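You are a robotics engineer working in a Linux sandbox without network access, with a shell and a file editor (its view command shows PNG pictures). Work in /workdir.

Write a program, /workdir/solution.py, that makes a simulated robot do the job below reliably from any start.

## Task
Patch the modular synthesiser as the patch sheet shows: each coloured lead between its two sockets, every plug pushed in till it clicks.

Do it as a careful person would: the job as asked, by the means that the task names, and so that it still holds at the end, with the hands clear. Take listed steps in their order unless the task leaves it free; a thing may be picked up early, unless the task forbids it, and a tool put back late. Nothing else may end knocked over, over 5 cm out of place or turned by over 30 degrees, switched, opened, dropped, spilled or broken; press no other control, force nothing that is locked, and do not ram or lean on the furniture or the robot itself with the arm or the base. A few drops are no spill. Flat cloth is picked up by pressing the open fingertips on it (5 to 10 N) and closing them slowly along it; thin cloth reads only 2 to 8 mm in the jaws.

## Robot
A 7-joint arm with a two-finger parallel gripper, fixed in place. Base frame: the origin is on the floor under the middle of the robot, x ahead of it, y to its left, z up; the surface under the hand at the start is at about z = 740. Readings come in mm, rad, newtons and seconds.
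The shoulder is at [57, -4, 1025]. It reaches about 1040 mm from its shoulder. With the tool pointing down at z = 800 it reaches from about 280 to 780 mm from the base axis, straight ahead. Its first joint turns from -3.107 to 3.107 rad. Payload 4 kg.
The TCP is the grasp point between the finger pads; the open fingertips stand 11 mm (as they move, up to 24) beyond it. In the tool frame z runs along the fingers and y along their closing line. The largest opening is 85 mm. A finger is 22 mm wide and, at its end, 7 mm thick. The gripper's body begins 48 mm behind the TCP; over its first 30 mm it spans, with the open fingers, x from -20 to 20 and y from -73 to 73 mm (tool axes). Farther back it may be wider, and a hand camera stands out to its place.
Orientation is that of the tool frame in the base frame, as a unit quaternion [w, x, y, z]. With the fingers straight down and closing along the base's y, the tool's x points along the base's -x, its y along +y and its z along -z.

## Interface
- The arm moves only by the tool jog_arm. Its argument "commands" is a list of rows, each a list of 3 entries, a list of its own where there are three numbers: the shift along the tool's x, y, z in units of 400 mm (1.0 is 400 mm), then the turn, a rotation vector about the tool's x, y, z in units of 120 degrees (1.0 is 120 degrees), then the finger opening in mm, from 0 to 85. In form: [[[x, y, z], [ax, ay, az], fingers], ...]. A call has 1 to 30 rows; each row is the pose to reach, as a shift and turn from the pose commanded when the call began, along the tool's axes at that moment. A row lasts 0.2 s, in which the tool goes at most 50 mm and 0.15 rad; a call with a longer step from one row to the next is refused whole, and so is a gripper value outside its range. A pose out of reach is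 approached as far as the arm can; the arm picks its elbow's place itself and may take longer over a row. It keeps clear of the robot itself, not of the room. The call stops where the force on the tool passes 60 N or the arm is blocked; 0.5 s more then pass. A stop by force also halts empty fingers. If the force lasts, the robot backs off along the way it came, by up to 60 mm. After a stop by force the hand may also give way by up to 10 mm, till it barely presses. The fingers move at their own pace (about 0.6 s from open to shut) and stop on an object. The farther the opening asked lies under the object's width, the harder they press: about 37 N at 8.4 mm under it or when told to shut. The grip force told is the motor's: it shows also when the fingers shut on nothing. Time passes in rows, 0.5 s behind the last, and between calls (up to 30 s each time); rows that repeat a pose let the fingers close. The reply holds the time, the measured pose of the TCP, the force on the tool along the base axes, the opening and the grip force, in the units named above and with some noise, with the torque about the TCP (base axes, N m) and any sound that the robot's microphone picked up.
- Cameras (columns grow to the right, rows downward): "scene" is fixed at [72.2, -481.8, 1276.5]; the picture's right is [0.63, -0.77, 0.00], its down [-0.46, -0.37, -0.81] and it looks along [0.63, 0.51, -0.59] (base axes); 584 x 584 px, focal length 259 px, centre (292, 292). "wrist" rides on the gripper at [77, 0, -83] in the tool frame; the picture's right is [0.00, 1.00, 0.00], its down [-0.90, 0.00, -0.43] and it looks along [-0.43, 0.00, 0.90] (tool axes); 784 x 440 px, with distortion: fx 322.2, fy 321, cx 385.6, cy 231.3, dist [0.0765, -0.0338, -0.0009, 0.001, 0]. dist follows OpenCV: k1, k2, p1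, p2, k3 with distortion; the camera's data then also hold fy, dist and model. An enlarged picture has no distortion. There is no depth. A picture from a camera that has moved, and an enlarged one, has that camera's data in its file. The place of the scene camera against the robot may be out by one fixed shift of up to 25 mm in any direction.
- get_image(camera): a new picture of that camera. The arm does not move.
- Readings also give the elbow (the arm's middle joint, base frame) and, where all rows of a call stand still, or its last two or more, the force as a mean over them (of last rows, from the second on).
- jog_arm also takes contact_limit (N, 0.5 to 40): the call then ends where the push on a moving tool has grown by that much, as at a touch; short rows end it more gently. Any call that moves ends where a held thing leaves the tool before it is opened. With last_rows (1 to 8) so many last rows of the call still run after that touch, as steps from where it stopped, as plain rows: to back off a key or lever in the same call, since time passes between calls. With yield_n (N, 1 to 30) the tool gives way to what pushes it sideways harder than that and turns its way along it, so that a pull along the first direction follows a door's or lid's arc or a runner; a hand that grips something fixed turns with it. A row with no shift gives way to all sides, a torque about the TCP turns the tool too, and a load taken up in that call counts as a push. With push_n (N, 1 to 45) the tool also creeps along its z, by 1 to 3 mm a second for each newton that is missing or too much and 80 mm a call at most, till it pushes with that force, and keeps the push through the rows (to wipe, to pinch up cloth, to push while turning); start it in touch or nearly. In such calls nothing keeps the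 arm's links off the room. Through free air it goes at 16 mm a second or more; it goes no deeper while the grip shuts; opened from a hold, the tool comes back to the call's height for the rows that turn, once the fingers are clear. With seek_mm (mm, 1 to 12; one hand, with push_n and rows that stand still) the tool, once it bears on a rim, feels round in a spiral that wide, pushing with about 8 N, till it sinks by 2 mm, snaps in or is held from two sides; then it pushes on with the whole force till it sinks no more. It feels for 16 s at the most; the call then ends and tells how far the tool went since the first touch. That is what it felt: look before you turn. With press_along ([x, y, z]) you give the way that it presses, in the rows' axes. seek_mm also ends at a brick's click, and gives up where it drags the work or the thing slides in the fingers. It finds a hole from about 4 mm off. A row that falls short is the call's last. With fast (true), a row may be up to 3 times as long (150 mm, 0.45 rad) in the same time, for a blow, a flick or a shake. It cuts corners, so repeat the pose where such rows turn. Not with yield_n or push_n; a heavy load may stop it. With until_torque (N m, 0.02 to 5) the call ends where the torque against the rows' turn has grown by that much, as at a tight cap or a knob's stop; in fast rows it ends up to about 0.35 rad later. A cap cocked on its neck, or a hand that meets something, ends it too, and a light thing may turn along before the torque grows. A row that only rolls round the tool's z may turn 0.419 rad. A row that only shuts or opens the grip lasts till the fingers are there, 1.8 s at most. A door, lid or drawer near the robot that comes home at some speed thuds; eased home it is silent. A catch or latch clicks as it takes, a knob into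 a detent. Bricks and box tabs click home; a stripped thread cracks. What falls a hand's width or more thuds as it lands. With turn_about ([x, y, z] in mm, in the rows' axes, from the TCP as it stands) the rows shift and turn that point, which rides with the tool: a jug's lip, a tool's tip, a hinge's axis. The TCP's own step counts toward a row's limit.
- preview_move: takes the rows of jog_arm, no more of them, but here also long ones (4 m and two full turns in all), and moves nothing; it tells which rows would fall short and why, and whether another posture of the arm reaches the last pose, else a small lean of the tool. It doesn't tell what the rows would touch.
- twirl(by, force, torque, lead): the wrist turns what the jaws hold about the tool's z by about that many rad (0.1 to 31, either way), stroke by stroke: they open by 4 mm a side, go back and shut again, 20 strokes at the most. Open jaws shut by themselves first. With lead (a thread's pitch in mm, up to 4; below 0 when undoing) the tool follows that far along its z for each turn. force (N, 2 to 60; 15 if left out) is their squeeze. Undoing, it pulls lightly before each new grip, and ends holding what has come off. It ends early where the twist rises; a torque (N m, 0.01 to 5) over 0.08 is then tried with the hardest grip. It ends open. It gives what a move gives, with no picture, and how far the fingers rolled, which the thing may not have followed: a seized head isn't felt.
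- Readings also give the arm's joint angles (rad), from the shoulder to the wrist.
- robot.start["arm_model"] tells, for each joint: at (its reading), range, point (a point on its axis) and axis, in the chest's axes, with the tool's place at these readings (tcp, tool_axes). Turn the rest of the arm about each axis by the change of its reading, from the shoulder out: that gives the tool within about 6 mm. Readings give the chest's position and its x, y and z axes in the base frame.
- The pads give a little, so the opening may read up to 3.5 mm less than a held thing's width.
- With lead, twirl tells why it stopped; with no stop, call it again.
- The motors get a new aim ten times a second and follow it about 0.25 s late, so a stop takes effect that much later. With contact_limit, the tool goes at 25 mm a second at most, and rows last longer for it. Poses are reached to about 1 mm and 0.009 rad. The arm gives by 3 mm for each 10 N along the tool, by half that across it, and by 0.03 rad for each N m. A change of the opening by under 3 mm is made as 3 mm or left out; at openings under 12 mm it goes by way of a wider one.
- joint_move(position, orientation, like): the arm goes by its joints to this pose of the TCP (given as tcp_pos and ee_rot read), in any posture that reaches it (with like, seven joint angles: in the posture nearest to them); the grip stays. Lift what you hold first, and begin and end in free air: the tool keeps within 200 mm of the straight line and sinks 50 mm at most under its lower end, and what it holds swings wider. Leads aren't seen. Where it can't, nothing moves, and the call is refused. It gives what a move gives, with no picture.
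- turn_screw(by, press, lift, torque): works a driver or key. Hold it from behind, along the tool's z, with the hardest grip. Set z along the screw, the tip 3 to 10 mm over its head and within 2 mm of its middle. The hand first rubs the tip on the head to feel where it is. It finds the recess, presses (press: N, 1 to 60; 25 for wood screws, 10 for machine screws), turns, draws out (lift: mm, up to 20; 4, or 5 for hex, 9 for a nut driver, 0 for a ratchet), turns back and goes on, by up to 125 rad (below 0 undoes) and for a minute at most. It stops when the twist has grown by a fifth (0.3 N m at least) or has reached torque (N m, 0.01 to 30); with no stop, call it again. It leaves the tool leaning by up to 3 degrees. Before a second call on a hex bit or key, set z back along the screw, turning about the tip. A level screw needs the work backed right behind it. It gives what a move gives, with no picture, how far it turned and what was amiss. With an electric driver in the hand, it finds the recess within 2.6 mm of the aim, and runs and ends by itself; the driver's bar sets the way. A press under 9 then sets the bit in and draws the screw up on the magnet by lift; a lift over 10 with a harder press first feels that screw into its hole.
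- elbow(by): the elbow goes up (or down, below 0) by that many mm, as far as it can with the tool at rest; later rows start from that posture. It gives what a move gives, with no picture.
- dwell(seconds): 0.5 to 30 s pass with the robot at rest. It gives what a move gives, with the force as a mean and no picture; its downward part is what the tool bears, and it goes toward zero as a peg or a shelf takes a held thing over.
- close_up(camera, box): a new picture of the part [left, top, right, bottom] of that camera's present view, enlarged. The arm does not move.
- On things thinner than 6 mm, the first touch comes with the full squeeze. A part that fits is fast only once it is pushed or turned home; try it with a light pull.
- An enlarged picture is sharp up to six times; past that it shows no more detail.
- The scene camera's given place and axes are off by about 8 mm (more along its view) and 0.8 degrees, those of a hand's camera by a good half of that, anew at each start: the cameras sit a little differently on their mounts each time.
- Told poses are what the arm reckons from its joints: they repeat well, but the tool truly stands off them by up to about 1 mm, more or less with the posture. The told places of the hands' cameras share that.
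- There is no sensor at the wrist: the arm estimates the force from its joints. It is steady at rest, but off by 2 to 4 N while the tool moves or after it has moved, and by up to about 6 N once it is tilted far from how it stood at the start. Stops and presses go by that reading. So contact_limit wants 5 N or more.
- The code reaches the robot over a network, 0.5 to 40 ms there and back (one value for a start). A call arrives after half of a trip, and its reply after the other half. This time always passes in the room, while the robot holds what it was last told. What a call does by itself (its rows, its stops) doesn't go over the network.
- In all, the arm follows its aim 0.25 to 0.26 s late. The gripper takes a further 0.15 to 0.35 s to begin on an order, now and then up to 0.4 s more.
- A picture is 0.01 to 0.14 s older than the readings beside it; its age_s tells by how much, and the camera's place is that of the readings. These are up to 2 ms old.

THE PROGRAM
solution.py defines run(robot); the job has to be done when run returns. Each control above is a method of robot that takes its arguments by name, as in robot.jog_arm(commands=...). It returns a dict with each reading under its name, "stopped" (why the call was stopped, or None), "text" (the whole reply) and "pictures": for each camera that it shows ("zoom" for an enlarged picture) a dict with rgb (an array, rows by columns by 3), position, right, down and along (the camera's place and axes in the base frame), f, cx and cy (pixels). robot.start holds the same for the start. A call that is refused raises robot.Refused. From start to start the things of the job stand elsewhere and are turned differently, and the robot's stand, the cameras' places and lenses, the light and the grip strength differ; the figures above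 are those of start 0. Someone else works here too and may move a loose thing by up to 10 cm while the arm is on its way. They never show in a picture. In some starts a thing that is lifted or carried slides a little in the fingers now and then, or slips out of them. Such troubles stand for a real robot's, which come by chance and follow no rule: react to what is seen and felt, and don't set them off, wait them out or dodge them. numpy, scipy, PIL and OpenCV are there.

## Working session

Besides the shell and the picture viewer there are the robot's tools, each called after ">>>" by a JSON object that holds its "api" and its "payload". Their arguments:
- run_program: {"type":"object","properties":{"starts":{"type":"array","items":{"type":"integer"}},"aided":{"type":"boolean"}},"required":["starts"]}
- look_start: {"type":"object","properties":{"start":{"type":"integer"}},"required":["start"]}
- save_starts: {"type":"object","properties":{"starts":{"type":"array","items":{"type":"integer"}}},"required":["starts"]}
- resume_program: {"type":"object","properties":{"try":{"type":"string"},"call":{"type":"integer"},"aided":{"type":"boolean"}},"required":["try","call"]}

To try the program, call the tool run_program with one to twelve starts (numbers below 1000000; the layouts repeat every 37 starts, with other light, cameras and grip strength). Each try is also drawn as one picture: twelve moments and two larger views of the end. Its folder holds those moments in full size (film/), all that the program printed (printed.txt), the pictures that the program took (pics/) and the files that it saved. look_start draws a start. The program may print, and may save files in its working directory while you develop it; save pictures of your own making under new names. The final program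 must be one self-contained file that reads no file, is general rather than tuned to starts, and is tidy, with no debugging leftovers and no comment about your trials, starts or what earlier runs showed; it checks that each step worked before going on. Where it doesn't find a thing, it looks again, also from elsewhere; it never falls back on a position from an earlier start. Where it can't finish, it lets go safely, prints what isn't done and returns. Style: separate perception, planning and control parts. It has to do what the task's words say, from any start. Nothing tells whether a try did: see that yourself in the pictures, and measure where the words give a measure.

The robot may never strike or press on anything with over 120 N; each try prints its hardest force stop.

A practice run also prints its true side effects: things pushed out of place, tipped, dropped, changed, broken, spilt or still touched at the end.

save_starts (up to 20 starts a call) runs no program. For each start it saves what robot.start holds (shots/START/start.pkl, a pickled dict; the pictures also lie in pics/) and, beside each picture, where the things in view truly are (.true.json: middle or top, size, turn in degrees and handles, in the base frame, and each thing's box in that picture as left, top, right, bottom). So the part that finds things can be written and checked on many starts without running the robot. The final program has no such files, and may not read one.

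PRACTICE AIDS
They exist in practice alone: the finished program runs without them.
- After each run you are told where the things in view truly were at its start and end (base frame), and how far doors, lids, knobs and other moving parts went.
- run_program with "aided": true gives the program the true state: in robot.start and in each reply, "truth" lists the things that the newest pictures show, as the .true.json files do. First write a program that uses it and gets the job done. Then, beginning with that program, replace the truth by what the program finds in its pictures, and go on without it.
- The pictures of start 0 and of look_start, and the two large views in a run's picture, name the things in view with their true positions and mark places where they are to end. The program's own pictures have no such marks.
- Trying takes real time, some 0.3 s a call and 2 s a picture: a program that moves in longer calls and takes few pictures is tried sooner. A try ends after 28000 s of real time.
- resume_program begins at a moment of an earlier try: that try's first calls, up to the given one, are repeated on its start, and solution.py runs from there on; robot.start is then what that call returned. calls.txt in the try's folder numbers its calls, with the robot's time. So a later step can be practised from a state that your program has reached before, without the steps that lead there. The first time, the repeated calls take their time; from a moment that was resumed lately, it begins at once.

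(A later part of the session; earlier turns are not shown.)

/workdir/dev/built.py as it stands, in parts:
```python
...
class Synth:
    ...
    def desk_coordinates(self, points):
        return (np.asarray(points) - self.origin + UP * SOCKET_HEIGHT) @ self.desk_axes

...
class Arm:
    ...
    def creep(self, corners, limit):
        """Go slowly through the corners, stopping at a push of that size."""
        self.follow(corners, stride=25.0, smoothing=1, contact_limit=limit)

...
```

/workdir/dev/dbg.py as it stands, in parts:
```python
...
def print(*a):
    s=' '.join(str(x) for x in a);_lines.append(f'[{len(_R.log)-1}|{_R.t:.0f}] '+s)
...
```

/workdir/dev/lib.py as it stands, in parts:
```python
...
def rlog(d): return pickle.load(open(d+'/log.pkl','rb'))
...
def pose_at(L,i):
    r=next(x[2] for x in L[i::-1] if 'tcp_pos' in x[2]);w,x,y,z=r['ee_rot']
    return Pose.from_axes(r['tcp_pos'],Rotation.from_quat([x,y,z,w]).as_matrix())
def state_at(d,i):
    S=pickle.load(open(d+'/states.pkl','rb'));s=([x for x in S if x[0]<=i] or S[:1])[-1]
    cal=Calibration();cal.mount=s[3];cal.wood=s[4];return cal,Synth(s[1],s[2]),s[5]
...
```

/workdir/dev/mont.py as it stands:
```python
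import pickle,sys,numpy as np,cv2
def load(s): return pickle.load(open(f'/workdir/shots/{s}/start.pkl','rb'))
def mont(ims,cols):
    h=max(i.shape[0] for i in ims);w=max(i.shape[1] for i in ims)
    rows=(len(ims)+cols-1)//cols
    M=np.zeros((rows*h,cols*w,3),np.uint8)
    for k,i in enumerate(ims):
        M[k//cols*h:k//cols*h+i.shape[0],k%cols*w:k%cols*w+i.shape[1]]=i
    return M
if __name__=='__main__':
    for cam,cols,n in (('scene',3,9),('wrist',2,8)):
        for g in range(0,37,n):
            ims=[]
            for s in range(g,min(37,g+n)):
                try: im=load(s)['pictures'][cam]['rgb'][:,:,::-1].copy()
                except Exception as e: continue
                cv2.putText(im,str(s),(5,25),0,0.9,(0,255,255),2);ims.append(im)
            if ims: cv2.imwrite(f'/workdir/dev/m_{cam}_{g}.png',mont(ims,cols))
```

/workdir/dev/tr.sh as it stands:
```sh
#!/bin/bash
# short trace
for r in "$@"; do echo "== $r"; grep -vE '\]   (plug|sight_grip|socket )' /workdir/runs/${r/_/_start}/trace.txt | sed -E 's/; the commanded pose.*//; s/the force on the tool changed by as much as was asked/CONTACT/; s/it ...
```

```bash
cd /workdir/dev; cat src/50_kin.py; cat top.py sh.py hops.py
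```

```text
# =============================================================================
# Planning: the arm
# =============================================================================

UPPER_ARM, FOREARM, HAND_LENGTH = 421.0, 314.4, 309.5
WRIST_NEAREST, WRIST_FARTHEST = 275.0, 722.0
MAST_PLACE, MAST_CLEARANCE = np.array([-58.0, 170.0]), 92.0
BACKGROUND_FRONT, BACKGROUND_HEIGHT = -250.0, 320.0
JOINT_ROOM, MOST_STRAIN = 0.45, 0.17
ROW_TURN = 8.0


def block_corners(xs, ys, zs):
    return list(itertools.product(xs, ys, zs))


@functools.lru_cache(maxsize=None)
def hand_outline(opening):
    """Points on the outside of the hand and wrist, in tool axes."""
    outer = opening / 2 + FINGER_THICKNESS
    knuckle = 62 + opening * 0.14
    rim = [(42 * math.cos(a), 42 * math.sin(a), z)
           for a in np.arange(0, 6.28, 0.785) for z in (-100, -160, -230, -300, -350)]
    return np.array(
        block_corners((-11, 11), (-opening / 2 - 7, opening / 2 + 7), (FINGER_TIP,))
        + block_corners((-11, 11), (-outer, outer), (15, 0))
        + block_corners((-18, 18), (-outer - 14, outer + 14), (-15,))
        + block_corners((-20, 20), (-knuckle, -30, 0, 30, knuckle), (-50, -75))
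        + block_corners((-53, -30), (-16, 16), (-80, -120))
        + [(x, y, z) for x, z in ((63, -94), (87, -80), (98, -103)) for y in (-14, 14)]
        + block_corners((40, 76), (-46, 0, 46), (-140, -165)) + rim, float)


def needs_flip(first, last):
    return abs(first[4] - last[4]) > 2.2


class Kinematics:
    """A model of the arm and of the way its controller follows a path."""

    def __init__(self, start):
        model = start["arm_model"]
        chest, chest_axes = np.array(start["chest position"]), np.array(start["chest axes"]).T
        self.rest = np.array(model["at"])
        self.points = np.array(model["point"]) @ chest_axes.T + chest
        self.joint_axes = np.array([unit(chest_axes @ axis) for axis in model["axis"]])
        self.tool_place = chest_axes @ model["tcp"] + chest
        u, _, vt = np.linalg.svd(chest_axes @ np.array(model["tool_axes"]).T)
        self.tool_axes = u @ vt
        self.shoulder = np.array([*self.points[0, :2], self.points[1, 2]])
        self.limits = np.array(model["range"]) + (0.05, -0.05)
        self.limits[3, 0] = 0.25

    def forward(self, joints):
        """The tool's place and axes, the Jacobian (per metre), and a point of each joint."""
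        turn, shift = np.eye(3), np.zeros(3)
        points, axes = np.empty((7, 3)), np.empty((7, 3))
        for i, (point, axis) in enumerate(zip(self.points, self.joint_axes)):
            points[i], axes[i] = turn @ point + shift, turn @ axis
            turn = turn @ turn_matrix(axis * (joints[i] - self.rest[i]))
            shift = points[i] - turn @ point
        place = turn @ self.tool_place + shift
        return place, turn @ self.tool_axes, np.vstack([np.cross(axes, place - points).T / 1000, axes.T]), points

    def step(self, joints, pose):
        """The joints after a short move to the pose, the elbow giving way to the mast; None where it falls short."""
        joints = self._solve(joints, pose)
        if joints is None or self.clear_of_itself(joints):
            return joints
        return next(filter(self.clear_of_itself, self._swung(joints, pose, 0.2)), None)

    def _swung(self, joints, pose, angle):
        """The postures in that pose with the elbow swung a little either way."""
        swing = angle * np.linalg.svd(self.forward(joints)[2])[2][-1]
        trials = [self._solve(np.clip(joints + way * swing, *self.limits.T), pose) for way in (1, -1)]
        return [trial for trial in trials if trial is not None]

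    def _solve(self, joints, pose):
        target_axes = pose.axes
        for _ in range(8):
            place, axes, jacobian, _ = self.forward(joints)
            error = np.concatenate([(pose.place - place) / 1000, cv2.Rodrigues(target_axes @ axes.T)[0].ravel()])
            if np.linalg.norm(error[:3]) < 0.001 and np.linalg.norm(error[3:]) < 0.005:
                return joints
            change = self._damped(jacobian, error)
            allowed = np.clip(joints + change, *self.limits.T) - joints
            stuck = np.abs(allowed - change) > 1e-9
            if stuck.any():
                change = allowed
                change[~stuck] = self._damped(jacobian[:, ~stuck], error - jacobian[:, stuck] @ allowed[stuck])
            joints = np.clip(joints + np.clip(change, -0.25, 0.25), *self.limits.T)
        return None

    @staticmethod
    def _damped(jacobian, error):
        return jacobian.T @ np.linalg.solve(jacobian @ jacobian.T + 1e-4 * np.eye(6), error)

    def clearances(self, joints):
        """By how much the arm keeps clear of the mast, the hand of the shoulder, and the elbow of the desk."""
        place, _, _, points = self.forward(joints)
        shares = np.linspace(0, 1, 7)[:, None]
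        links = [a + (b - a) * shares for a, b in ((points[1], points[3]), (points[3], points[5]), (points[5], place))]
        return (np.linalg.norm(np.vstack(links)[:, :2] - MAST_PLACE, axis=1).min() - MAST_CLEARANCE,
                np.linalg.norm((links[2] - self.shoulder)[:, :2], axis=1).min() - 150,
                points[3, 2] - NOMINAL_DESK_Z - 280)

    def clear_of_itself(self, joints):
        return min(self.clearances(joints)) > 0

    def follow(self, joints, poses):
        """The joints along a row of nearby poses, or None."""
        track = [joints]
        for pose in poses:
            track.append(self.step(track[-1], pose))
            if track[-1] is None:
                return None
        return track

    def postures(self, pose):
        """The joint angles in which the arm reaches the pose, with its wrist bent the usual way or flipped.

        The last joint's stop lies where the camera faces outward, or inward once the wrist is flipped.
        """
        if self.overreach(pose):
            return []
        rolled = Pose(pose.place, pose.azimuth + 180, -pose.tilt, -pose.lean)
        found = self._plain_postures(pose) + [self._flipped(joints, rolled, side)
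                                              for joints in self._plain_postures(rolled) for side in (1, -1)]
        eased = [self.eased(joints, pose) for joints in found if joints is not None]
        return sorted((joints for joints in eased if self.strain(joints) < MOST_STRAIN), key=self.strain)

    def _plain_postures(self, pose):
        """The postures that are reached from high over the desk, with the elbow up, turning the hand either way."""
        bearing = self.bearing(pose.place)
        turn = wrap(pose.azimuth - bearing)
        tracks = []
        for roll in (turn + 180, turn - 180):
            if abs(roll) < 240:
                joints = np.radians([min(bearing, 85), 12, 0, 88, 0, 80, np.clip(roll, -150, 150)])
                start = Pose.from_axes(*self.forward(joints)[:2])
                tracks.append(self.follow(joints, resampled([start, pose.turned_near(start.azimuth)], 60)))
        return [track[-1] for track in tracks if track]

    def _flipped(self, joints, pose, side):
        """The posture with the wrist flipped and the elbow swung to that side, the hand half a turn on; or None."""
        for _ in range(16):
            best = max([joints, *filter(self.clear_of_itself, self._swung(joints, pose, 0.2))],
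                       key=lambda trial: side * trial[4])
            if best is joints or side * joints[4] > JOINT_ROOM:
                break
            joints = best
        flipped = joints * (1, 1, 1, 1, 1, -1, 1) - (0, 0, 0, 0, side * math.pi, 0, 0)
        return flipped if self.limits[4, 0] < flipped[4] < self.limits[4, 1] else None

    def waypoints(self, first, last):
        """Postures high over the desk that lead from one to the other, by a straight wrist where it has to flip."""
        def raised(joints, bearing, shoulder, bend):
            twist, roll = np.clip(joints[[4, 6]], -2.6, 2.6)
            return np.array([*np.radians([bearing, shoulder, 0, 85]), twist, math.copysign(bend, joints[5]), roll])

        ends = [raised(joints, np.clip(self.bearing(self.forward(joints)[0]), -30, 70), 10, 1.3)
                for joints in (first, last)]
        flip = [raised(joints, 20, -12, 0.26) for joints in (first, last) if needs_flip(first, last)]
        return [ends[0], *flip, ends[1]]

    def strain(self, joints):
        """How near the joints are to their limits and the arm to the mast, and how far the elbow is swung aside."""
        room = np.minimum(joints - self.limits[:, 0], self.limits[:, 1] - joints)
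        return (np.sum(np.maximum(JOINT_ROOM - room, 0) ** 2) + 0.01 * joints[2] ** 2
                + (max(0.0, 30 - self.clearances(joints)[0]) / 100) ** 2)

    def eased(self, joints, pose):
        """The posture with the elbow swung to where there is the least strain."""
        for _ in range(12):
            best = min([joints, *filter(self.clear_of_itself, self._swung(joints, pose, 0.12))], key=self.strain)
            if best is joints:
                break
            joints = best
        return joints

    def bearing(self, point):
        return azimuth_of(point - self.shoulder)

    def overreach(self, pose):
        """Positive where the pose is too far out for the arm, negative where too near, else zero."""
        fingers = pose.axes[:, 2]
        wrist = pose.place - fingers * HAND_LENGTH - self.shoulder
        span = np.linalg.norm(wrist)
        if span > WRIST_FARTHEST:
            return 1
        if span < WRIST_NEAREST or np.linalg.norm(wrist[:2]) < 170:
            return -1
        droop = math.acos((span ** 2 + FOREARM ** 2 - UPPER_ARM ** 2) / (2 * span * FOREARM))
        forearm = direction(azimuth_of(wrist), math.degrees(math.asin(wrist[2] / span) - droop))
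        return int(forearm @ fingers < math.cos(self.limits[5, 1] - 0.04))

    def leaning_out(self, pose):
        """The pose with the fingers pointing outward, the more the farther it is from the shoulder."""
        angle = np.interp(np.linalg.norm((pose.place - self.shoulder)[:2]), (330, 630), (0, 32))
        turn = math.radians(pose.azimuth - self.bearing(pose.place))
        return replace(pose, tilt=angle * math.cos(turn), lean=-angle * math.sin(turn))

    def within_reach(self, pose):
        """The pose, moved level toward or away from the shoulder until it is in reach."""
        outward = heading(self.bearing(pose.place))
        side = self.overreach(pose)
        if not side:
            return pose
        short, enough = 0.0, 8.0
        while enough < 400 and self.overreach(pose.shifted(-side * enough * outward)) == side:
            short, enough = enough, enough * 1.5
        for _ in range(5):
            middle = (short + enough) / 2
            if self.overreach(pose.shifted(-side * middle * outward)) == side:
                short = middle
            else:
                enough = middle
        return pose.shifted(-side * enough * outward)


def clears_things(pose, opening, synth, margin=3.0):
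    """Whether the hand keeps clear of the desk, the case and the things behind it."""
    points = pose.to_base(hand_outline(opening))
    _, front, height = synth.desk_coordinates(points).T
    return (synth.case_distance(points).min() > margin and height.min() > min(margin, 0) - 0.5
            and np.all((front > BACKGROUND_FRONT) | (height > BACKGROUND_HEIGHT)))


def row_count(first, second, stride):
    """How many rows it takes from one pose to the other."""
    azimuth, tilt, lean = second.azimuth - first.azimuth, second.tilt - first.tilt, second.lean - first.lean
    skew = math.sin(math.radians(max(abs(first.lean), abs(second.lean))))
    turn = math.sqrt(azimuth ** 2 + tilt ** 2 + lean ** 2 + 2 * abs(azimuth * tilt) * skew)
    return max(np.linalg.norm(second.place - first.place) / stride, turn / ROW_TURN)


def resampled(corners, stride):
    """Evenly spaced poses through the corners, without the first one."""
    marks = np.cumsum([0] + [row_count(a, b, stride) + 1e-6 for a, b in zip(corners, corners[1:])])
    poses = []
    for mark in np.linspace(0, marks[-1], math.ceil(marks[-1]) + 1)[1:]:
        i = min(np.searchsorted(marks, mark), len(corners) - 1)
        poses.append(corners[i - 1].blend(corners[i], (mark - marks[i - 1]) / (marks[i] - marks[i - 1])))
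    return poses


def smoothed(start, poses, length):
    """A running mean over the poses; one as long as a hanging plug's swing keeps it still."""
    table = np.array([[*p.place, p.azimuth, p.tilt, p.lean]
                      for p in [start] * (length - 1) + poses + poses[-1:] * (length - 1)])
    means = np.lib.stride_tricks.sliding_window_view(table, length, axis=0).mean(axis=-1)
    return [Pose(row[:3], *row[3:]) for row in means]


# top.py cols x0 x1 run:call,...  desk top views
from lib import *
ims=[];x0,x1=map(int,sys.argv[2:4])
for a in sys.argv[4:]:
    r,cs=a.split(':');d=rdir(r);L=rlog(d);P=run_pics(d)
    for c in map(int,cs.split(',')):
        cal,sy,e=state_at(d,c);ks=[k for k in P if k<=c and L[k][0]=='get_image'];j=max([i for i in range(c) if L[i][0]=='jog_arm' and i<ks[-1] and L[i][2]['width']<80],default=0)
        V=[view_at(d,k) for k in ks if k>j]
        R,F=np.meshgrid(np.arange(x0,x1,1.),np.arange(-120,280,1.));pts=sy.on_desk(np.stack([R,F,0*R+3],-1))
        img=np.zeros(R.shape+(3,),np.uint8);near=np.full(R.shape,1e9)
        for v in V:
            ok=cv2.resize(well_seen(v,sy,pts[::4,::4]).astype(np.uint8),R.shape[::-1])>0;dist=np.where(ok,np.linalg.norm(pts-v.place,axis=-1),np.where(v.shows(pts),1e6,1e9))
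            m=dist<near;img[m]=v.sample(v.rgb,pts)[m];near=np.minimum(near,dist)
        img=img[:,:,::-1].copy();cv2.rectangle(img,(-x0-230,-5),(-x0+230,143),(255,255,255),1)
        for s in (1,-1): cv2.circle(img,(-x0+s*190,118),8,(0,0,255),1)
        cv2.putText(img,f'{r}:{c}',(5,16),0,0.5,(0,255,255),1);ims.append(img)
cv2.imwrite('o.png',mont(ims,int(sys.argv[1])))
# sh.py cols scale run:call,call ...   (nearest picture at or before each call)
from lib import *
ims=[];sc=float(sys.argv[2])
for a in sys.argv[3:]:
    r,cs=a.split(':');P=run_pics(rdir(r))
    for c in cs.split(','):
        k=max(i for i in P if i<=int(c));im=cv2.resize(cv2.imread(P[k]),None,fx=sc,fy=sc,interpolation=cv2.INTER_AREA)
        cv2.putText(im,f'{r}:{k}',(5,16),0,0.5,(0,255,255),1);ims.append(im)
cv2.imwrite('/workdir/dev/o.png',mont(ims,int(sys.argv[1])))
from lib import *
import re
for r in sys.argv[1:]:
    d=rdir(r);L=rlog(d)
    for l in open(d+'/trace.txt'):
        m=re.match(r'\[(\d+)\|\d+\] hop (-?1)',l)
        if not m: continue
        c=int(m[1]);cal,sy,e=state_at(d,c)
        k=next(i for i in range(c,len(L)) if L[i][0]=='jog_arm' and L[i][1]['commands'][0][2]==0)
        p0=pose_at(L,k);out=f'{r}:{k} s{m[2]} at{sy.desk_coordinates(p0.place).round()} ti{p0.tilt:.0f} ff{L[k][2]["finger_force"]:.0f} w{L[k][2]["width"]}'
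        i=k+1
        while L[i][1]['commands'][0][2]==0:
            x=L[i][2];out+=f'\n     {((pose_at(L,i).place-p0.place)@sy.desk_axes).round(1)} F{(np.array(x["ft_force"])@sy.desk_axes).round(0)} w{x["width"]} {(x["stopped"] or "")[:38]}';i+=1
        print(out)
```

```bash
cd /workdir/dev; python3 hops.py 022_77 022_51 022_27 022_13 022_89 022_92 022_19; for r in 51 27 13 89 92 19; do echo == $r; ./tr.sh 022_$r | grep -n -i -E "hop|unhook|CONTACT|Setback|slide|green" | cut -c1-110; done
```

```text
022_77:59 s-1 at[-223.   28.   58.] ti55 ff36 w14.1
     [ 1.9  2.  14. ] F[  1.   2. -20.] w14.1 
     [-12.6 -37.6  11.5] F[ -1.  -2. -17.] w14.1 stopped in row 6: the force on the too
     [-13.3 -35.6   2.5] F[-1. 10. -2.] w14.1 
     [ 1.2 -4.7 -1.6] F[-1.  1. -0.] w0.0 stopped in row 8: the held thing left 
022_77:199 s-1 at[-223.   28.   58.] ti55 ff36 w14.1
     [2.7 3.7 8.8] F[  1.   1. -23.] w14.1 
     [-17.4 -59.   14.7] F[ -3.   4. -19.] w14.1 
     [-19.1 -59.6   1.6] F[ -3.   5. -11.] w14.1 
     [-2.2 -2.3  2.2] F[ -8.  -0. -14.] w14.1 
022_77:277 s-1 at[-223.   28.   58.] ti55 ff36 w14.1
     [ 2.1  1.6 12.3] F[  2.   0. -22.] w14.1 
     [-17.5 -59.   15.2] F[ -3.   3. -19.] w14.1 
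     [-19.3 -59.8   2. ] F[ -4.   7. -12.] w14.1 
     [-2.5 -3.3  2.2] F[ -7.  -2. -14.] w14.1 
022_77:497 s-1 at[-223.   -4.  103.] ti55 ff36 w14.1
     [1.2 1.5 4.7] F[ -0.   1. -22.] w14.1 
     [0.1 0.1 0.3] F[ 0.  8. -5.] w14.1 
022_51:49 s1 at[224.  24.  67.] ti30 ff33 w14.0
     [-1.5 -1.  11.4] F[  1.   2. -22.] w14.0 
     [  7.2 -29.7  17.5] F[ -1.  -0. -21.] w14.0 stopped in row 5: the force on the too
     [  9.1 -29.1   5.2] F[ 0.  7. -7.] w14.0 
     [ 1.2 -5.9  5. ] F[  3.  -4. -12.] w14.0 
022_51:189 s1 at[224.  25.  67.] ti30 ff32 w14.0
     [-2.5  0.1 17.5] F[ -2.   1. -19.] w14.0 
     [-2.5  0.8 17.5] F[ -1.   2. -20.] w14.0 stopped in row 2: the force on the too
     [0.3 0.  1.8] F[  1.   4. -15.] w14.0 
     [0.1 0.1 1.7] F[  0.   4. -16.] w14.0 
022_51:238 s1 at[223.  24.  67.] ti30 ff32 w14.0
     [-1.5  2.1  8. ] F[ -4.   0. -22.] w14.0 
     [  9.2 -29.4   9.8] F[ -1.   2. -22.] w14.0 stopped in row 5: the force on the too
     [ 11.  -30.   -2.3] F[ 2.  7. -7.] w14.0 
     [ 2.8 -5.3 -2.6] F[  3.  -3. -12.] w14.0 
022_51:546 s1 at[223.  23.  67.] ti30 ff33 w14.0
     [-1.6  2.4  7. ] F[ -2.   0. -24.] w14.0 
     [ 13.  -42.4  15.4] F[ -0.   2. -22.] w14.0 stopped in row 7: the force on the too
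     [ 15.2 -43.    1.2] F[  3.   3. -18.] w14.0 
     [ 2.4 -1.7  1.4] F[  5.   1. -21.] w14.0 
022_27:52 s-1 at[-222.   26.   63.] ti42 ff31 w14.0
     [1.5 3.  5.8] F[  4.  -2. -23.] w14.0 
     [1.9 5.3 4.1] F[5. 9. 0.] w14.0 
022_27:74 s-1 at[-222.   24.   68.] ti30 ff31 w14.0
     [ 2.6  0.7 16.1] F[  3.  -2. -20.] w14.0 
     [-13.3 -45.   14.7] F[ -1.  -2. -20.] w14.0 stopped in row 7: the force on the too
     [-15.1 -45.    2.3] F[ -3.   4. -14.] w14.0 
     [-2.5 -3.7  2.4] F[ -5.  -3. -16.] w14.0 
022_27:193 s-1 at[-222.   23.   68.] ti30 ff31 w14.0
     [2.  3.4 5.3] F[  5.  -3. -22.] w14.0 
     [1.4 4.1 0.1] F[4. 8. 2.] w14.0 
022_27:211 s-1 at[-222.   24.   68.] ti30 ff31 w14.0
     [1.8 2.8 5.4] F[  3.  -3. -23.] w14.0 
     [1.3 3.5 0.3] F[3. 9. 4.] w14.0 
022_13:53 s-1 at[-223.   25.   64.] ti42 ff31 w14.0
     [ 2.3  1.1 17.2] F[  2.  -2. -19.] w14.0 
     [-17.  -60.2  20.3] F[  1.   1. -19.] w14.0 
     [-19.7 -59.6   2. ] F[ -4.   2. -15.] w14.0 
     [-3.3 -3.9  3.2] F[ -7.  -2. -15.] w14.0 
022_89:53 s-1 at[-223.   28.   58.] ti55 ff44 w14.1
     [ 2.3  2.5 12. ] F[  2.  -0. -21.] w14.1 
     [-17.1 -59.2  16. ] F[ -2.  -1. -20.] w14.1 
     [-19.2 -59.6   1.1] F[ -2.   3. -14.] w14.1 
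     [ -4.  -18.6   3.7] F[-0. -0. -2.] w0.0 stopped in row 9: the held thing left 
022_92:49 s1 at[225.  24.  68.] ti30 ff25 w14.1
     [-2.8  1.8 16.7] F[  1.   1. -21.] w14.1 
     [ 16.4 -59.9  19.6] F[  0.   3. -18.] w14.1 
     [ 18.7 -60.3   3.4] F[  2.   4. -14.] w14.1 
     [ 2.9 -3.   3.7] F[  4.  -0. -16.] w14.1 
022_92:226 s1 at[224.  24.  68.] ti30 ff25 w14.1
     [-2.3 -0.2 18. ] F[ -4.   2. -21.] w14.1 
     [ 16.5 -60.5  18.8] F[  1.   4. -20.] w14.1 
     [ 18.9 -61.2   3.7] F[  3.   4. -11.] w14.1 
     [ 2.5 -2.4  3.9] F[  2.  -2. -16.] w14.1 
022_19:49 s-1 at[-223.   27.   59.] ti55 ff32 w14.1
     [ 1.9  0.8 15.1] F[  2.   3. -23.] w14.1 
     [-17.4 -59.7  18. ] F[  3.   4. -22.] w14.1 
     [-19.8 -59.4   1.9] F[  2.   6. -17.] w14.1 
     [-11.  -35.    2.7] F[ 0.  3. -2.] w0.0 stopped in row 6: the held thing left 
== 51
2:[18|56] unhook  red 1
4:[44|114] unhook  red 1
5:[44|114] hop 1
6:[48|137]  ~ CONTACT
7:[51|143]  ~ CONTACT
11:[141|372]  ~ CONTACT
13:[144|376] Setback: CONTACT
14:[154|401] unhook  red 1
16:[171|440]  ~ CONTACT
18:[184|465] unhook  red 1
19:[184|465] hop 1
20:[188|489]  ~ CONTACT
21:[191|492]  ~ CONTACT
23:[216|549]  ~ CONTACT
25:[219|554] Setback: CONTACT
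26:[229|574] unhook  red 1
27:[229|574] hop 1
28:[237|602]  ~ CONTACT
29:[240|607]  ~ CONTACT
33:[338|867] make green@[-318 -57 7.] az152 tilt0.0 f0 -> [-337 0 7.] turn0 
34:[362|930] make green@[-277 -35 7.] az151 tilt14.0 f1 -> [-311 70 7.] turn40 
35:[390|1002] make green@[-312 65 7.] az-179 tilt18.0 f0 -> 7 park[268 100.] turn179 bend1 
36:[423|1099] make green@[197 117 7.] az-63 tilt18.0 f0 -> 10 turn63 
45:[527|1331] Setback: the held thing left the tool
46:[537|1357] unhook  red 1
47:[537|1357] hop 1
48:[545|1385]  ~ CONTACT
49:[548|1391]  ~ CONTACT
52:[574|1449]  ~ CONTACT
54:[577|1454] Setback: CONTACT
57:[601|1508]  ~ CONTACT
59:[604|1513] Setback: CONTACT
63:[653|1656] Setback: the red plug does not lie as it was seen
65:[665|1682] Setback: the red plug does not lie as it was seen
68:[726|1827] Patched: red 1 to 5, yellow 2 to 8, blue 4 to 6, green 7 to 10, purple 9 to 11
== 27
2:[18|62] unhook  green -1
3:[18|62] make green@[-287 79 7.] az138 tilt0.0 f0 -> [-458 -51 7.] turn-34 
4:[43|139] unhook  green -1
5:[43|139] hop -1
6:[51|168]  ~ CONTACT
7:[54|172] Setback: the end of the case did not stay lifted
8:[65|205] unhook  green -1
9:[65|205] hop -1
10:[73|234]  ~ CONTACT
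11:[76|239]  ~ CONTACT
14:[154|462] make green@[-434 -37 7.] az79 tilt18.0 f0 -> 7 park[268 100.] turn-79 draw[-303 298.] bend-1 
15:[171|515]  ~ CONTACT
17:[174|521] Setback: CONTACT
18:[184|562] unhook  green -1
19:[184|562] hop -1
20:[192|590]  ~ CONTACT
21:[195|594] Setback: the end of the case did not stay lifted
22:[206|614] unhook  green -1
23:[206|614] hop -1
24:[210|626]  ~ CONTACT
25:[213|631] Setback: the end of the case did not stay lifted
26:[228|668] make green@[-433 -31 7.] az53 tilt18.0 f0 -> 10 park[376 100.] turn-53 draw[-317 298.] bend1 
27:[265|786] make green@[371 124 7.] az-137 tilt18.0 f0 -> 7 turn137 
31:[350|983]   socket_gap 7 green -0.2
37:[409|1165]  ~ CONTACT
51:[515|1512]  ~ CONTACT
61:[611|1794] Patched: red 1 to 5, yellow 2 to 8, blue 4 to 6, green 7 to 10, purple 9 to 11
== 13
2:[18|69] unhook  green -1
3:[18|69] make green@[-233 145 7.] az174 tilt0.0 f0 -> [-336 198 7.] turn-30 
4:[31|95]  ~ CONTACT
6:[44|137] unhook  green -1
7:[44|137] hop -1
8:[52|165]  ~ CONTACT
11:[128|384] make green@[-303 226 7.] az165 tilt18.0 f0 -> 7 park[268 100.] turn-165 draw[-255 288.] bend-1 
12:[160|488] make green@[209 126 7.] az-66 tilt18.0 f0 -> 10 turn66 
21:[371|1102] Patched: red 1 to 5, yellow 2 to 8, blue 4 to 6, green 7 to 10, purple 9 to 11
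== 89
2:[18|55] unhook  green -1
3:[18|55] make green@[-264 120 7.] az162 tilt0.0 f0 -> [-362 194 7.] turn-23 
4:[35|101]  ~ CONTACT
6:[48|128] unhook  green -1
7:[48|128] hop -1
8:[52|140]  ~ CONTACT
10:[63|160] slide_case -1 
11:[67|170]  ~ CONTACT
13:[79|194] make green@[-81 84 7.] az-102 tilt18.0 f0 -> 7 park[268 100.] turn102 draw[-485 411.] bend1 
14:[113|316] make green@[225 93 7.] az-68 tilt18.0 f0 -> 10 turn68 
17:[181|502] Setback: joint_move was refused: it found no way there; nothing moved
25:[417|1180] Patched: red 1 to 5, yellow 2 to 8, blue 4 to 6, green 7 to 10, purple 9 to 11
== 92
2:[18|69] unhook  red 1
4:[44|143] unhook  red 1
5:[44|143] hop 1
6:[48|152]  ~ CONTACT
9:[128|377] make green@[-207 151 7.] az154 tilt18.0 f0 -> 7 park[268 100.] turn-154 draw[-453 289.] bend1 
10:[160|495] make green@[201 106 7.] az-94 tilt18.0 f0 -> 10 turn94 
12:[202|604]  ~ CONTACT
14:[205|608]  ~ CONTACT
16:[209|615]  ~ CONTACT
17:[209|615] Setback: CONTACT
18:[217|640] unhook  red 1
19:[217|640] hop 1
20:[225|668]  ~ CONTACT
24:[326|970]  ~ CONTACT
26:[329|975] Setback: CONTACT
28:[360|1074]  ~ CONTACT
30:[363|1078] Setback: CONTACT
35:[500|1485] Patched: red 1 to 5, yellow 2 to 8, blue 4 to 6, green 7 to 10, purple 9 to 11
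== 19
2:[18|64] unhook  green -1
3:[18|64] make green@[-198 100 7.] az-175 tilt0.0 f0 -> [-454 125 7.] turn-40 
4:[31|94]  ~ CONTACT
6:[34|98]  ~ CONTACT
8:[44|141] unhook  green -1
9:[44|141] hop -1
10:[48|164]  ~ CONTACT
12:[63|203] slide_case -1 
13:[71|232]  ~ CONTACT
17:[141|394] make green@[-99 172 7.] az-158 tilt18.0 f0 -> 7 park[268 100.] turn158 draw[-365 425.] bend1 
18:[158|435]  ~ CONTACT
20:[161|439] Setback: CONTACT
24:[204|556] make green@[-311 173 7.] az157 tilt18.0 f0 -> 7 park[-232 100.] turn-157 draw[-158 425.] bend-1 
25:[233|644] make green@[-174 111 7.] az55 tilt18.0 f0 -> 10 turn-55 
36:[475|1288] Patched: red 1 to 5, yellow 2 to 8, blue 4 to 6, green 7 to 10, purple 9 to 11
```

```bash
cd /workdir/dev; cat > stops.py <<'E'
from lib import *
import glob
for d in sorted(sum([glob.glob(f'../runs/{p}_start*') for p in sys.argv[1:]],[])):
    L=rlog(d)
    for i,(n,a,x) in enumerate(L):
        if n=='jog_arm' and x.get('stopped') and a.get('contact_limit',0)>=8:
            cal,sy,e=state_at(d,i);p=pose_at(L,i);f0=np.array(L[i-1][2]['ft_force']) if 'ft_force' in L[i-1][2] else np.zeros(3)
            if x['width']>14.3 or x['width']<13.9:
                print(d[8:],i,'lim',a['contact_limit'],sy.desk_coordinates(p.place).round(),'F0',(f0@sy.desk_axes).round(),'F',(np.array(x['ft_force'])@sy.desk_axes).round(),'w',x['width'],len(a['commands']),x['stopped'][:100].replace('stopped in ','').replace('the force on the tool',''))
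E
python3 stops.py 022 019; ./tr.sh 022_77 | head -14
```

```text
019_start77 37 lim 9.0 [-331.  126.   51.] F0 [0. 0. 0.] F [ 2. -0.  0.] w 14.7 9 row 5:  changed by as much as was asked; the commanded pose now lies
019_start77 67 lim 9.0 [-336.  126.   51.] F0 [0. 0. 0.] F [ 2. -2. -1.] w 14.7 6 row 2:  changed by as much as was asked; the commanded pose now lies
019_start77 123 lim 9.0 [-301.  164.   52.] F0 [0. 0. 0.] F [-0. -0. -2.] w 14.7 5 row 2:  changed by as much as was asked; the commanded pose now lies
019_start77 257 lim 9.0 [-235.  211.   67.] F0 [0. 0. 0.] F [-1. -2.  2.] w 14.7 10 row 3:  changed by as much as was asked; the commanded pose now lies
019_start77 283 lim 9.0 [-200.  212.   73.] F0 [0. 0. 0.] F [-1. -2. -2.] w 14.7 10 row 3:  changed by as much as was asked; the commanded pose now lies
019_start89 35 lim 9.0 [-354.  188.   52.] F0 [0. 0. 0.] F [ 2. -1. -1.] w 14.7 7 row 7:  changed by as much as was asked; the commanded pose now lies
019_start89 198 lim 9.0 [-115.   77.   54.] F0 [0. 0. 0.] F [ 3.  1. -2.] w 14.7 6 row 3:  changed by as much as was asked; the commanded pose now lies
019_start89 417 lim 9.0 [-269.  223.   74.] F0 [0. 0. 0.] F [ 0. -3. -1.] w 14.7 5 row 2:  changed by as much as was asked; the commanded pose now lies
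019_start89 467 lim 9.0 [-265.  223.   71.] F0 [0. 0. 0.] F [ 1. -4. -3.] w 14.7 5 row 2:  changed by as much as was asked; the commanded pose now lies
019_start89 529 lim 9.0 [-280.  214.   79.] F0 [0. 0. 0.] F [ 1. -5. -2.] w 14.7 5 row 3:  changed by as much as was asked; the commanded pose now lies
019_start89 657 lim 9.0 [-287.  207.   83.] F0 [0. 0. 0.] F [-0. -3. -2.] w 14.7 6 row 3:  changed by as much as was asked; the commanded pose now lies
019_start89 689 lim 9.0 [-287.  204.   78.] F0 [0. 0. 0.] F [ 2. -4. -2.] w 14.7 6 row 3:  changed by as much as was asked; the commanded pose now lies
019_start89 714 lim 14.0 [-108.   70.   41.] F0 [-0.  0.  3.] F [ 1.  1. -2.] w 14.7 3 row 3:  changed by as much as was asked; the commanded pose now lies
019_start89 748 lim 9.0 [-102.  112.   55.] F0 [0. 0. 0.] F [ 1. -4. -2.] w 14.7 8 row 3:  changed by as much as was asked; the commanded pose now lies
019_start89 782 lim 9.0 [-129.   94.   56.] F0 [0. 0. 0.] F [ 0. -2. -4.] w 14.7 18 row 2:  changed by as much as was asked; the commanded pose now lies
019_start89 809 lim 9.0 [-138.   96.   57.] F0 [0. 0. 0.] F [ 1. -5. -3.] w 14.7 20 row 2:  changed by as much as was asked; the commanded pose now lies
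019_start89 839 lim 9.0 [-320.  179.   77.] F0 [0. 0. 0.] F [ 1. -4.  0.] w 14.4 7 row 3:  changed by as much as was asked; the commanded pose now lies
022_start13 31 lim 9.0 [-328.  197.   51.] F0 [0. 0. 0.] F [ 1. -1. -2.] w 14.8 6 row 5:  changed by as much as was asked; the commanded pose now lies
022_start19 31 lim 9.0 [-353.  122.   52.] F0 [0. 0. 0.] F [2. 0. 0.] w 14.7 12 row 8:  changed by as much as was asked; the commanded pose now lies
022_start19 158 lim 9.0 [-118.  185.   60.] F0 [0. 0. 0.] F [ 2. -1.  3.] w 14.7 17 row 2:  changed by as much as was asked; the commanded pose now lies
022_start27 171 lim 9.0 [-352.  162.   89.] F0 [0. 0. 0.] F [ 1. -5. -1.] w 14.7 16 row 10:  changed by as much as was asked; the commanded pose now lie
022_start27 409 lim 8.0 [90. 10. 86.] F0 [-1.  3.  5.] F [-1. -1.  1.] w 14.7 17 row 3:  changed by as much as was asked; the commanded pose now lies
022_start51 171 lim 9.0 [438. 107.  51.] F0 [0. 0. 0.] F [-3. -1. -2.] w 14.7 5 row 4:  changed by as much as was asked; the commanded pose now lies
022_start51 216 lim 9.0 [377. 172.  80.] F0 [0. 0. 0.] F [-3. -3. -2.] w 14.7 10 row 5:  changed by as much as was asked; the commanded pose now lies
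022_start51 524 lim 14.0 [161. 114.  52.] F0 [-2. -0. -1.] F [ 1. -1. -2.] w 16.4 2 row 2: the held thing left the tool; the commanded pose is now the measured one
022_start51 574 lim 9.0 [211. 165.  65.] F0 [0. 0. 0.] F [-2. -4.  0.] w 14.7 20 row 3:  changed by as much as was asked; the commanded pose now lies
022_start77 37 lim 9.0 [-346.  126.   51.] F0 [0. 0. 0.] F [-0. -1.  1.] w 14.7 9 row 6:  changed by as much as was asked; the commanded pose now lies
022_start77 147 lim 9.0 [-182.  134.   57.] F0 [0. 0. 0.] F [-0. -4. -1.] w 14.7 16 row 2:  changed by as much as was asked; the commanded pose now lies
022_start77 177 lim 9.0 [-363.  144.   52.] F0 [0. 0. 0.] F [-0. -1. -1.] w 14.7 5 row 3:  changed by as much as was asked; the commanded pose now lies
022_start77 226 lim 9.0 [-377.   50.  101.] F0 [0. 0. 0.] F [ 1. -1. -2.] w 14.7 7 row 6:  changed by as much as was asked; the commanded pose now lies
022_start77 463 lim 14.0 [-254.   75.  337.] F0 [ 1. -6. -2.] F [-1. -1. -8.] w 14.4 21 row 14:  changed by as much as was asked; the commanded pose now lie
022_start89 35 lim 9.0 [-349.  184.   51.] F0 [0. 0. 0.] F [ 2. -0. -1.] w 14.7 7 row 6:  changed by as much as was asked; the commanded pose now lies
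022_start92 209 lim 14.0 [150.  93.  26.] F0 [1. 1. 0.] F [-1.  5.  0.] w 24.4 3 row 3:  changed by as much as was asked; the commanded pose now lies
022_start92 326 lim 9.0 [227. 103.  61.] F0 [0. 0. 0.] F [-2. -4. -3.] w 14.7 21 row 4:  changed by as much as was asked; the commanded pose now lies
022_start92 360 lim 9.0 [212. 104.  58.] F0 [0. 0. 0.] F [-3. -2. -4.] w 14.7 20 row 2:  changed by as much as was asked; the commanded pose now lies
== 022_77
[20|48] unhook  green -1
[20|48] make green@[-242 127 7.] az164 tilt0.0 f0 -> [-418 120 7.] turn-46 
[37|90]  ~ CONTACT
[37|90] bring_back
[50|121] unhook  green -1
[50|121] hop -1
[58|156]  ~ CONTACT
[61|162]  ~ CONTACT
[63|165]  ~ the held thing left the tool
[73|182] make blue@[ 66 168 7.] az-134 tilt22.0 f0 -> 4 park[160 100.] turn134 bend1 
[104|276] make blue@[ 87 116 7.] az-68 tilt22.0 f0 -> 6 turn68 
[123|327]  ~ went: [13.1, 18.5, -9.7] | heard: snap
[134|345] make green@[-169 133 7.] az180 tilt22.0 f0 -> 7 park[268 100.] turn-180 draw[-459 332.] bend1 
```

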